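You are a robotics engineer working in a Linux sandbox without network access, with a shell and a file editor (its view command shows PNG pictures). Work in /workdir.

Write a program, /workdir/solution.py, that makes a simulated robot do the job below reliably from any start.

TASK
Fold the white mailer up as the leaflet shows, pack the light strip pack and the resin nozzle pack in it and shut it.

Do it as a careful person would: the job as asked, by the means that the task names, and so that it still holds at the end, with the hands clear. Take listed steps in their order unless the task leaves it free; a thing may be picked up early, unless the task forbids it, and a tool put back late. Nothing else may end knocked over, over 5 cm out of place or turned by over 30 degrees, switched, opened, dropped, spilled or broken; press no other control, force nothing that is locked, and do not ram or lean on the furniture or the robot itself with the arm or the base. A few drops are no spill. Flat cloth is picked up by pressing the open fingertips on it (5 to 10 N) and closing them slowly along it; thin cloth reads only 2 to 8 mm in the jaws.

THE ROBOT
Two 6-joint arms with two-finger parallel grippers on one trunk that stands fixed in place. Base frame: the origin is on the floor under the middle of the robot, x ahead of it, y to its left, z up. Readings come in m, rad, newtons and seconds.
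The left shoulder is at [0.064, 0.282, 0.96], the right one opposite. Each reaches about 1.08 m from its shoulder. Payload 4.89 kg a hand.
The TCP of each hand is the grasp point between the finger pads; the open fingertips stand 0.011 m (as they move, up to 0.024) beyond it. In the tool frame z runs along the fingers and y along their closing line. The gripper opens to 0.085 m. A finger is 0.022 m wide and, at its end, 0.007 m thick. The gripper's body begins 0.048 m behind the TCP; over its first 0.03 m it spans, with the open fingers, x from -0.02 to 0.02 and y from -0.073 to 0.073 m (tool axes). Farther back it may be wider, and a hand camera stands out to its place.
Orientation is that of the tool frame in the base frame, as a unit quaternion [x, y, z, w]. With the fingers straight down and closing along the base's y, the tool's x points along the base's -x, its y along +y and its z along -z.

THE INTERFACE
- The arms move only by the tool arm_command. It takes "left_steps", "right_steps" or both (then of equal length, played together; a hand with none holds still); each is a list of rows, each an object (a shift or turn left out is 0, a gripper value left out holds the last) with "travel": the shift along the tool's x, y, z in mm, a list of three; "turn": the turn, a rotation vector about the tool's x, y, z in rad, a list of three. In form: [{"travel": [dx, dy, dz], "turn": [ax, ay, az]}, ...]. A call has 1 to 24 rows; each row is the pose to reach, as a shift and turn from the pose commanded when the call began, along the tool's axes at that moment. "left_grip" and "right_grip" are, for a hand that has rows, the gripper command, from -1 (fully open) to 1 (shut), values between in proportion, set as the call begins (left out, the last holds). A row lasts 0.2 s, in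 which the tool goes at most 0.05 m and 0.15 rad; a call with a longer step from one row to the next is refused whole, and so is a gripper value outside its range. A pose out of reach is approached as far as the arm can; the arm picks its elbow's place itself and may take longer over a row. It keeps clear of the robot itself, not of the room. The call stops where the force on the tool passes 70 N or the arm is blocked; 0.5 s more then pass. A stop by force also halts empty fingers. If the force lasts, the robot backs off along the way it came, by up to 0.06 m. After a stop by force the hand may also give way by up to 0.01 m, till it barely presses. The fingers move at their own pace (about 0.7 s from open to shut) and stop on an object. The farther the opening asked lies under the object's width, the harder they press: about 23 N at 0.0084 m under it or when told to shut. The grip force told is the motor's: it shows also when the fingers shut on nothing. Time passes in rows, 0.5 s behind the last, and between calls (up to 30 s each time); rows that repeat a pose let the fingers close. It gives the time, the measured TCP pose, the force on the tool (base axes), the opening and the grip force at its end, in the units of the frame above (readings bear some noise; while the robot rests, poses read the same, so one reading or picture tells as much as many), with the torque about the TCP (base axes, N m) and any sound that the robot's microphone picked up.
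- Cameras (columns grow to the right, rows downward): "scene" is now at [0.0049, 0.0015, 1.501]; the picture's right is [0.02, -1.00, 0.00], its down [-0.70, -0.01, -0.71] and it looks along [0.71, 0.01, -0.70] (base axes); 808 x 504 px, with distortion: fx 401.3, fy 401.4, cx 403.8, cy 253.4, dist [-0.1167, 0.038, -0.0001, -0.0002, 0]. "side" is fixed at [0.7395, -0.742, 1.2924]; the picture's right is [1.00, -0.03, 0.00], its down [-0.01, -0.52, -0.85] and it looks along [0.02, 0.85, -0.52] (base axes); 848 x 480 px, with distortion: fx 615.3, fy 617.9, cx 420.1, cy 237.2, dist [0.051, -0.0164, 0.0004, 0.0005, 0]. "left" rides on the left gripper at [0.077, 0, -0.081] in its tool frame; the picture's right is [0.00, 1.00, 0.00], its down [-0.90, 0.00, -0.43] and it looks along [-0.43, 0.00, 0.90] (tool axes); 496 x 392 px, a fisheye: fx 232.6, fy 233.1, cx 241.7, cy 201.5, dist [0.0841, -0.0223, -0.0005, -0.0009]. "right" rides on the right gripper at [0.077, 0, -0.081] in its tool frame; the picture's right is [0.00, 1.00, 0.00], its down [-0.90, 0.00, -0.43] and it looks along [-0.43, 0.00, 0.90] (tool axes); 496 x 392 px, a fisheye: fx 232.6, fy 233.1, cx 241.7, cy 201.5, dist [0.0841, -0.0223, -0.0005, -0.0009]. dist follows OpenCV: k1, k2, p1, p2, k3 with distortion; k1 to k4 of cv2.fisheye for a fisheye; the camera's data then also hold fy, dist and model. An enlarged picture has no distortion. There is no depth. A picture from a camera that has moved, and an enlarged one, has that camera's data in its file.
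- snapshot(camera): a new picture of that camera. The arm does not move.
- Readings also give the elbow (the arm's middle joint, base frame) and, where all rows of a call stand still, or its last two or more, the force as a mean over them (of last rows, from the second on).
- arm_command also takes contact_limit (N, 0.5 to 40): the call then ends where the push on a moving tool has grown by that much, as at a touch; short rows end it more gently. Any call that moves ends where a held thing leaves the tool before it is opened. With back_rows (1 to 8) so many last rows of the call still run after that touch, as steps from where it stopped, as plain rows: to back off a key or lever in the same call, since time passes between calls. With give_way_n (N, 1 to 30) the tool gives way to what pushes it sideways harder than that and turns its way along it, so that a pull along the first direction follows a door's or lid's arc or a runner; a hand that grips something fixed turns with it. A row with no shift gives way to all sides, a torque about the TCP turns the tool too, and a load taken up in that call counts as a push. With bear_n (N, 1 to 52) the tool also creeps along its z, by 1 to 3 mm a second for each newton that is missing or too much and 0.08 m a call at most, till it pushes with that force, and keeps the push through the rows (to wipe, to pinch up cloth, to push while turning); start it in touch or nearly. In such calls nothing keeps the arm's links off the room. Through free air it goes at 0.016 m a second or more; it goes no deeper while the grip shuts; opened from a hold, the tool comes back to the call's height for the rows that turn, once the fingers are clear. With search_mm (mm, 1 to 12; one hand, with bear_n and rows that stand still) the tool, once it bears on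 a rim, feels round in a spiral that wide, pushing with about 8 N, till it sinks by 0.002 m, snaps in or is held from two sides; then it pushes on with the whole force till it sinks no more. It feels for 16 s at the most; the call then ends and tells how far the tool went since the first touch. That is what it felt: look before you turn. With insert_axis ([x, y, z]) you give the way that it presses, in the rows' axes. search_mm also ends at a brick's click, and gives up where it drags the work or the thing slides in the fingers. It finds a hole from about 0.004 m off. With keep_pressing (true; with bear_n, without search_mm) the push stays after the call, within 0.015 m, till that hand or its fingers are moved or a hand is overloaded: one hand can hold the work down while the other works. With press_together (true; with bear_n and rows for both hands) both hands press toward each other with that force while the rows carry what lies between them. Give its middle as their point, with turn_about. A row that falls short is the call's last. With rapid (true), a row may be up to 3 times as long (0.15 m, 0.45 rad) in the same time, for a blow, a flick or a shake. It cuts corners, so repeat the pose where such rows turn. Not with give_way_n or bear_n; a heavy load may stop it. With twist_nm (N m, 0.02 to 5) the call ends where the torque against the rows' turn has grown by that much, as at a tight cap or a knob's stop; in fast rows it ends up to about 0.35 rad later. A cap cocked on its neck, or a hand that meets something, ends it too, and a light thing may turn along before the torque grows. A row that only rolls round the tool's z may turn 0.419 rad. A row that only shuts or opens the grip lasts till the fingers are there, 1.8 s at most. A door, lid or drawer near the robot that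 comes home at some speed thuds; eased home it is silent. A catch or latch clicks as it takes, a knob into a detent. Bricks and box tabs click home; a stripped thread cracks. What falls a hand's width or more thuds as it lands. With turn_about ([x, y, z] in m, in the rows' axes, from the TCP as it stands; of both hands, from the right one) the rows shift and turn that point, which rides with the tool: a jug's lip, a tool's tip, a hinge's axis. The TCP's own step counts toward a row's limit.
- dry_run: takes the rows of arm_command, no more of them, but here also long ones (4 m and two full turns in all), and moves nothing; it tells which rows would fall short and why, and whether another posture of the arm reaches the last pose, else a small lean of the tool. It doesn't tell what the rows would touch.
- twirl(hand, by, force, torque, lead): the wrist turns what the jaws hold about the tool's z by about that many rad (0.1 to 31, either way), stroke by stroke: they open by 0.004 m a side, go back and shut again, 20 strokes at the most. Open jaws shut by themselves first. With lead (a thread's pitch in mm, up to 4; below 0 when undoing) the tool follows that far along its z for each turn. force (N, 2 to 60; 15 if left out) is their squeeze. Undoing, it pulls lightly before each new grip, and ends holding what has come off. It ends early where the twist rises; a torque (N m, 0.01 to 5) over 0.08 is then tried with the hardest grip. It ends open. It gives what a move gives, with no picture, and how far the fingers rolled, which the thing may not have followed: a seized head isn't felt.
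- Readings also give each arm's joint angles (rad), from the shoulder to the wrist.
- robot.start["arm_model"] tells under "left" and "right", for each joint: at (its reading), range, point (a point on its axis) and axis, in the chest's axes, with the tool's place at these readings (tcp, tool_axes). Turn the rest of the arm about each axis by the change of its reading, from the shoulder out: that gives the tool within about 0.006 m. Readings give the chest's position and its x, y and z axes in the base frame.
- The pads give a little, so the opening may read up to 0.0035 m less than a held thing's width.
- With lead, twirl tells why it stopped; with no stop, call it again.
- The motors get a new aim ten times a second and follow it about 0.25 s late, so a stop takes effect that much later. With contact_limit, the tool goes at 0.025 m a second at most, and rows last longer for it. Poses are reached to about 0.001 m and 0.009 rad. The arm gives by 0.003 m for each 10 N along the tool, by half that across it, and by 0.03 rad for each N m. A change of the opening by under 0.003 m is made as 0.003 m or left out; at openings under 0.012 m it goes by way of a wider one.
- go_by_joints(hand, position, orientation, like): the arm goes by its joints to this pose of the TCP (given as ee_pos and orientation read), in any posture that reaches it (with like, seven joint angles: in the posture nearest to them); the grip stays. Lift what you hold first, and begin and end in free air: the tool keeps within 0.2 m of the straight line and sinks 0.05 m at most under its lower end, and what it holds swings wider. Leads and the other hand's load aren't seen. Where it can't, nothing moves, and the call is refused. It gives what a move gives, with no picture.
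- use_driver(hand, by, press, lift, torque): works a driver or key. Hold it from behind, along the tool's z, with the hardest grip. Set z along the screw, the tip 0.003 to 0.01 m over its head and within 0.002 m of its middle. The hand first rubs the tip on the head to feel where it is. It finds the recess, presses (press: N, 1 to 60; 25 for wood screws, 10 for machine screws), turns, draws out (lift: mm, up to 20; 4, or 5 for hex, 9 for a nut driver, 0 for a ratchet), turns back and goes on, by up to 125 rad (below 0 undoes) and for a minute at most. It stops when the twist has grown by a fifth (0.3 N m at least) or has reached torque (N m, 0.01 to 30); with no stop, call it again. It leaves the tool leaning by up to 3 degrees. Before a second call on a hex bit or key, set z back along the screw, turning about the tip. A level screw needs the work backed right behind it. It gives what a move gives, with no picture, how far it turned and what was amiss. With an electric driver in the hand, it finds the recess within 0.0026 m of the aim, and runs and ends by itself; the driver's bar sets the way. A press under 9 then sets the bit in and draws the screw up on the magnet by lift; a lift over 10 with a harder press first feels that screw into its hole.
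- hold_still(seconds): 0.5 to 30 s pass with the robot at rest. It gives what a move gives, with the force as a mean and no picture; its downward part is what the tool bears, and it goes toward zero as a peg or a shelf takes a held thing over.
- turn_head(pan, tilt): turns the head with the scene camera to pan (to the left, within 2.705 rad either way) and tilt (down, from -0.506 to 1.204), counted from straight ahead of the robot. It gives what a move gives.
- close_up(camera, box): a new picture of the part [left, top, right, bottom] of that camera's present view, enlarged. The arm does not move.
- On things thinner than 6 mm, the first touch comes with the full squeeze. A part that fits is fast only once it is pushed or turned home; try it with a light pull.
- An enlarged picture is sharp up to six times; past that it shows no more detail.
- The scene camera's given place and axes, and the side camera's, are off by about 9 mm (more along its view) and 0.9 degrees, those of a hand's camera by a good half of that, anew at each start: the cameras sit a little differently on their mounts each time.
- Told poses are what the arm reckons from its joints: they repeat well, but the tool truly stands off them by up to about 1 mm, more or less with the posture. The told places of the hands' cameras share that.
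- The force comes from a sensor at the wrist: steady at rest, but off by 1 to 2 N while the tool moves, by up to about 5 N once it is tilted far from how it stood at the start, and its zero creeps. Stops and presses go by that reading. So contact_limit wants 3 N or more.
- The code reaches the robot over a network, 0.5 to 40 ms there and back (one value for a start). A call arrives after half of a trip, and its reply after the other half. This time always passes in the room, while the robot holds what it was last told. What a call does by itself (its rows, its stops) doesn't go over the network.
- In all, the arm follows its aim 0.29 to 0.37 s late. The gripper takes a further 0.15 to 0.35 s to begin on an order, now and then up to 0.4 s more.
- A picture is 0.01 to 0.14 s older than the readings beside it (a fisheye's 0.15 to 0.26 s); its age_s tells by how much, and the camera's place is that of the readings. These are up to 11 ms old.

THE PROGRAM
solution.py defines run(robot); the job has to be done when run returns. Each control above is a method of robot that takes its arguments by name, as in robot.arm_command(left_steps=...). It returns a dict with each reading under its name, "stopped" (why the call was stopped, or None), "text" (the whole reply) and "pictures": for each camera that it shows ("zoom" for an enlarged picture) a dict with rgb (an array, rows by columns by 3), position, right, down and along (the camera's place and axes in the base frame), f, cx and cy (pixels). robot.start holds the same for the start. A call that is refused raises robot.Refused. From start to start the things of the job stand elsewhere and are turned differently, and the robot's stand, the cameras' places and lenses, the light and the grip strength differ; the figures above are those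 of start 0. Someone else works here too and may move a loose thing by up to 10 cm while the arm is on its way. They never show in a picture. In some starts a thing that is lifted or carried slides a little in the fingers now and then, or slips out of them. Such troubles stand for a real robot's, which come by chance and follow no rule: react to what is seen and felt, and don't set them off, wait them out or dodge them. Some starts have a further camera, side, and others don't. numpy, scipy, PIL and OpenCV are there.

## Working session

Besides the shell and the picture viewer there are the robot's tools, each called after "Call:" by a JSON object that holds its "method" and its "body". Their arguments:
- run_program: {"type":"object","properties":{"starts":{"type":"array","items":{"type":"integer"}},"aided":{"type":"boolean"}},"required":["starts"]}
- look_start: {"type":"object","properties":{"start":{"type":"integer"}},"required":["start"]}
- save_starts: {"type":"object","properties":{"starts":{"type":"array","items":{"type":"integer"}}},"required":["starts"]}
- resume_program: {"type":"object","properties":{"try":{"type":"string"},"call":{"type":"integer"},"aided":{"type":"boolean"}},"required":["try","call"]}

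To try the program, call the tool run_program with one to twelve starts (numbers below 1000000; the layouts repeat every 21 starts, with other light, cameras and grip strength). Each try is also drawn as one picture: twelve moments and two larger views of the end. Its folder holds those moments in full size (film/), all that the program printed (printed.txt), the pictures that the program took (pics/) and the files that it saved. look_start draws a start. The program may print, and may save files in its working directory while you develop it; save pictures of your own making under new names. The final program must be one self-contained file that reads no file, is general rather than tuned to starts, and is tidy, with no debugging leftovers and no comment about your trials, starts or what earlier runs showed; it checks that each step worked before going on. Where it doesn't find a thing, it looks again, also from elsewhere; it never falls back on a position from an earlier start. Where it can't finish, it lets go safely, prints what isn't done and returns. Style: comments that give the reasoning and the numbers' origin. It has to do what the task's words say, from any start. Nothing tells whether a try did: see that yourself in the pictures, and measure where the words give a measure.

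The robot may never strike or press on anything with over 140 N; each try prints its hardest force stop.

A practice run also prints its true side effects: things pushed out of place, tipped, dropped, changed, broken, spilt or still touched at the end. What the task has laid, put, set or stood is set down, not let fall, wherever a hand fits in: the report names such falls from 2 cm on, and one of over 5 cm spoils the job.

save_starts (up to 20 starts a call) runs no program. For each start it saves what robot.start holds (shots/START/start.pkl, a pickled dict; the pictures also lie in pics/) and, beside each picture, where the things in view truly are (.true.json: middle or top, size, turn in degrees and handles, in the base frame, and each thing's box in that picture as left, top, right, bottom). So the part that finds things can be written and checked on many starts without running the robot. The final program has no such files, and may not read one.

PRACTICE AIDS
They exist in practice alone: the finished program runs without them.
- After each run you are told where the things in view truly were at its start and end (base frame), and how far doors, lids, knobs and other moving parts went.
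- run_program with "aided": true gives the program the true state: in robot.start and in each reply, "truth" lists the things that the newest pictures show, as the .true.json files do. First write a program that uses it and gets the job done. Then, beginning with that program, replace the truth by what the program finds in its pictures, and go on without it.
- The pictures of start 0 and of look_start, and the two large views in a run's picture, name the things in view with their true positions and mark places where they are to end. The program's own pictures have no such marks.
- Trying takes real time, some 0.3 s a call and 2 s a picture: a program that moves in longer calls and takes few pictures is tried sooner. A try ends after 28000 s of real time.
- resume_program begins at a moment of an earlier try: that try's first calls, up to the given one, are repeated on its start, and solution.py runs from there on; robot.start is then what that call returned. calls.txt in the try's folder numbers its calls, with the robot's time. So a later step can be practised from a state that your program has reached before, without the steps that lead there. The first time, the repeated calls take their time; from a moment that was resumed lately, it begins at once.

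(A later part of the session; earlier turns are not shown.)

View /tmp/end120.png

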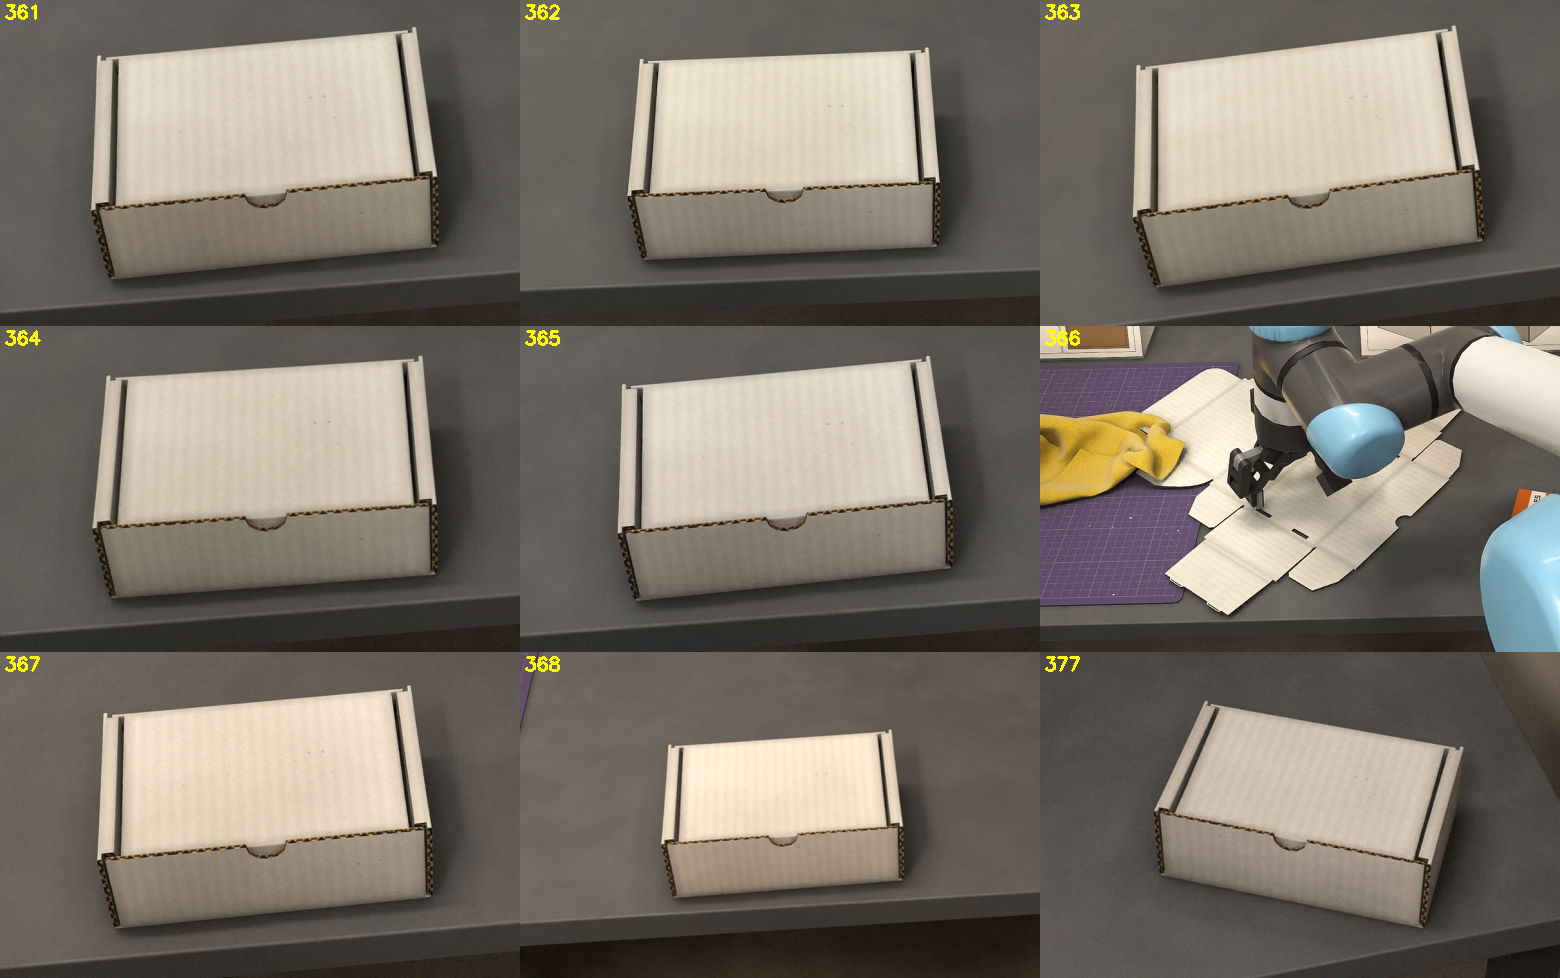

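```bash
cd /workdir; cmp solution.py runs/120_start377/solution.py && cmp solution.py runs/119_start348/solution.py && echo "identical to the tried file"; grep -nE "^(import|from) " solution.py; echo "-- file access / debug:"; grep -nE "\bopen\(|imread|imwrite|np\.(load|save)|pickle|truth|#dev|TODO" solution.py; echo "-- prints:"; grep -n "print(" solution.py; echo "-- trial talk:"; grep -niE "start [0-9]|run [0-9]|trial|earlier run|practice|layout" solution.py; sed -n 1,22p solution.py; grep -h "While trying\|Not done" runs/119_start*/printed.txt runs/120_start*/printed.txt | cut -c1-130; echo "-- slips:"; grep -il "left the tool" runs/119_start*/calls.txt runs/120_start*/calls.txt runs/119_start*/printed.txt runs/120_start*/printed.txt; head -3 runs/119_start348/calls.txt | cut -c1-200
```

```text
identical to the tried file
10:import re
11:from collections import namedtuple
12:from contextlib import suppress
13:from functools import partial
14:from itertools import product
16:import cv2
17:import numpy as np
18:from scipy.optimize import least_squares
19:from scipy.spatial import cKDTree
20:from scipy.spatial.transform import Rotation
-- file access / debug:
-- prints:
2020:            print(f"While trying to {name}: {trouble}.")
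2023:                print("Not done:", "; ".join(name for name, _ in steps))
2025:    print("The mailer is folded, packed and shut.")
-- trial talk:
"""Folds the white mailer as its leaflet shows, packs the two cartons in it and shuts it.

A hinged model of the mailer is fitted to the edges in the pictures. That gives its place and the angle
of each crease, so every fold is measured after it is made. The card is too thin to be picked off the
table: the blank is slid to the table's edge, where a finger gets under it. From then on one hand holds
it down while the other takes a panel round its crease, far enough past upright to allow for the spring.

Lengths are in mm, angles in degrees and forces in newtons. A pose is a pair: the TCP and the tool's axes.
"""
import re
from collections import namedtuple
from contextlib import suppress
from functools import partial
from itertools import product

import cv2
import numpy as np
from scipy.optimize import least_squares
from scipy.spatial import cKDTree
from scipy.spatial.transform import Rotation

U, V, Z = np.eye(3)
While trying to pack the resin nozzle pack: the resin nozzle pack is not where it was.
While trying to fold the front and back walls: a hand was stopped (stopped in row 8 (right hand): the force on the tool passed its
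While trying to fold the front and back walls: a hand was stopped (stopped in row 7 (right hand): the force on the tool passed its
While trying to lay the blank at the table's edge: the blank does not come out from under the duster: the mailer has been moved.
Not done: lay the blank at the table's edge; fold the front and back walls; fold the right back ear; fold the right front ear; fol
-- slips:
1 0.1 s snapshot
2 4.6 s arm_command
3 4.6 s snapshot
```

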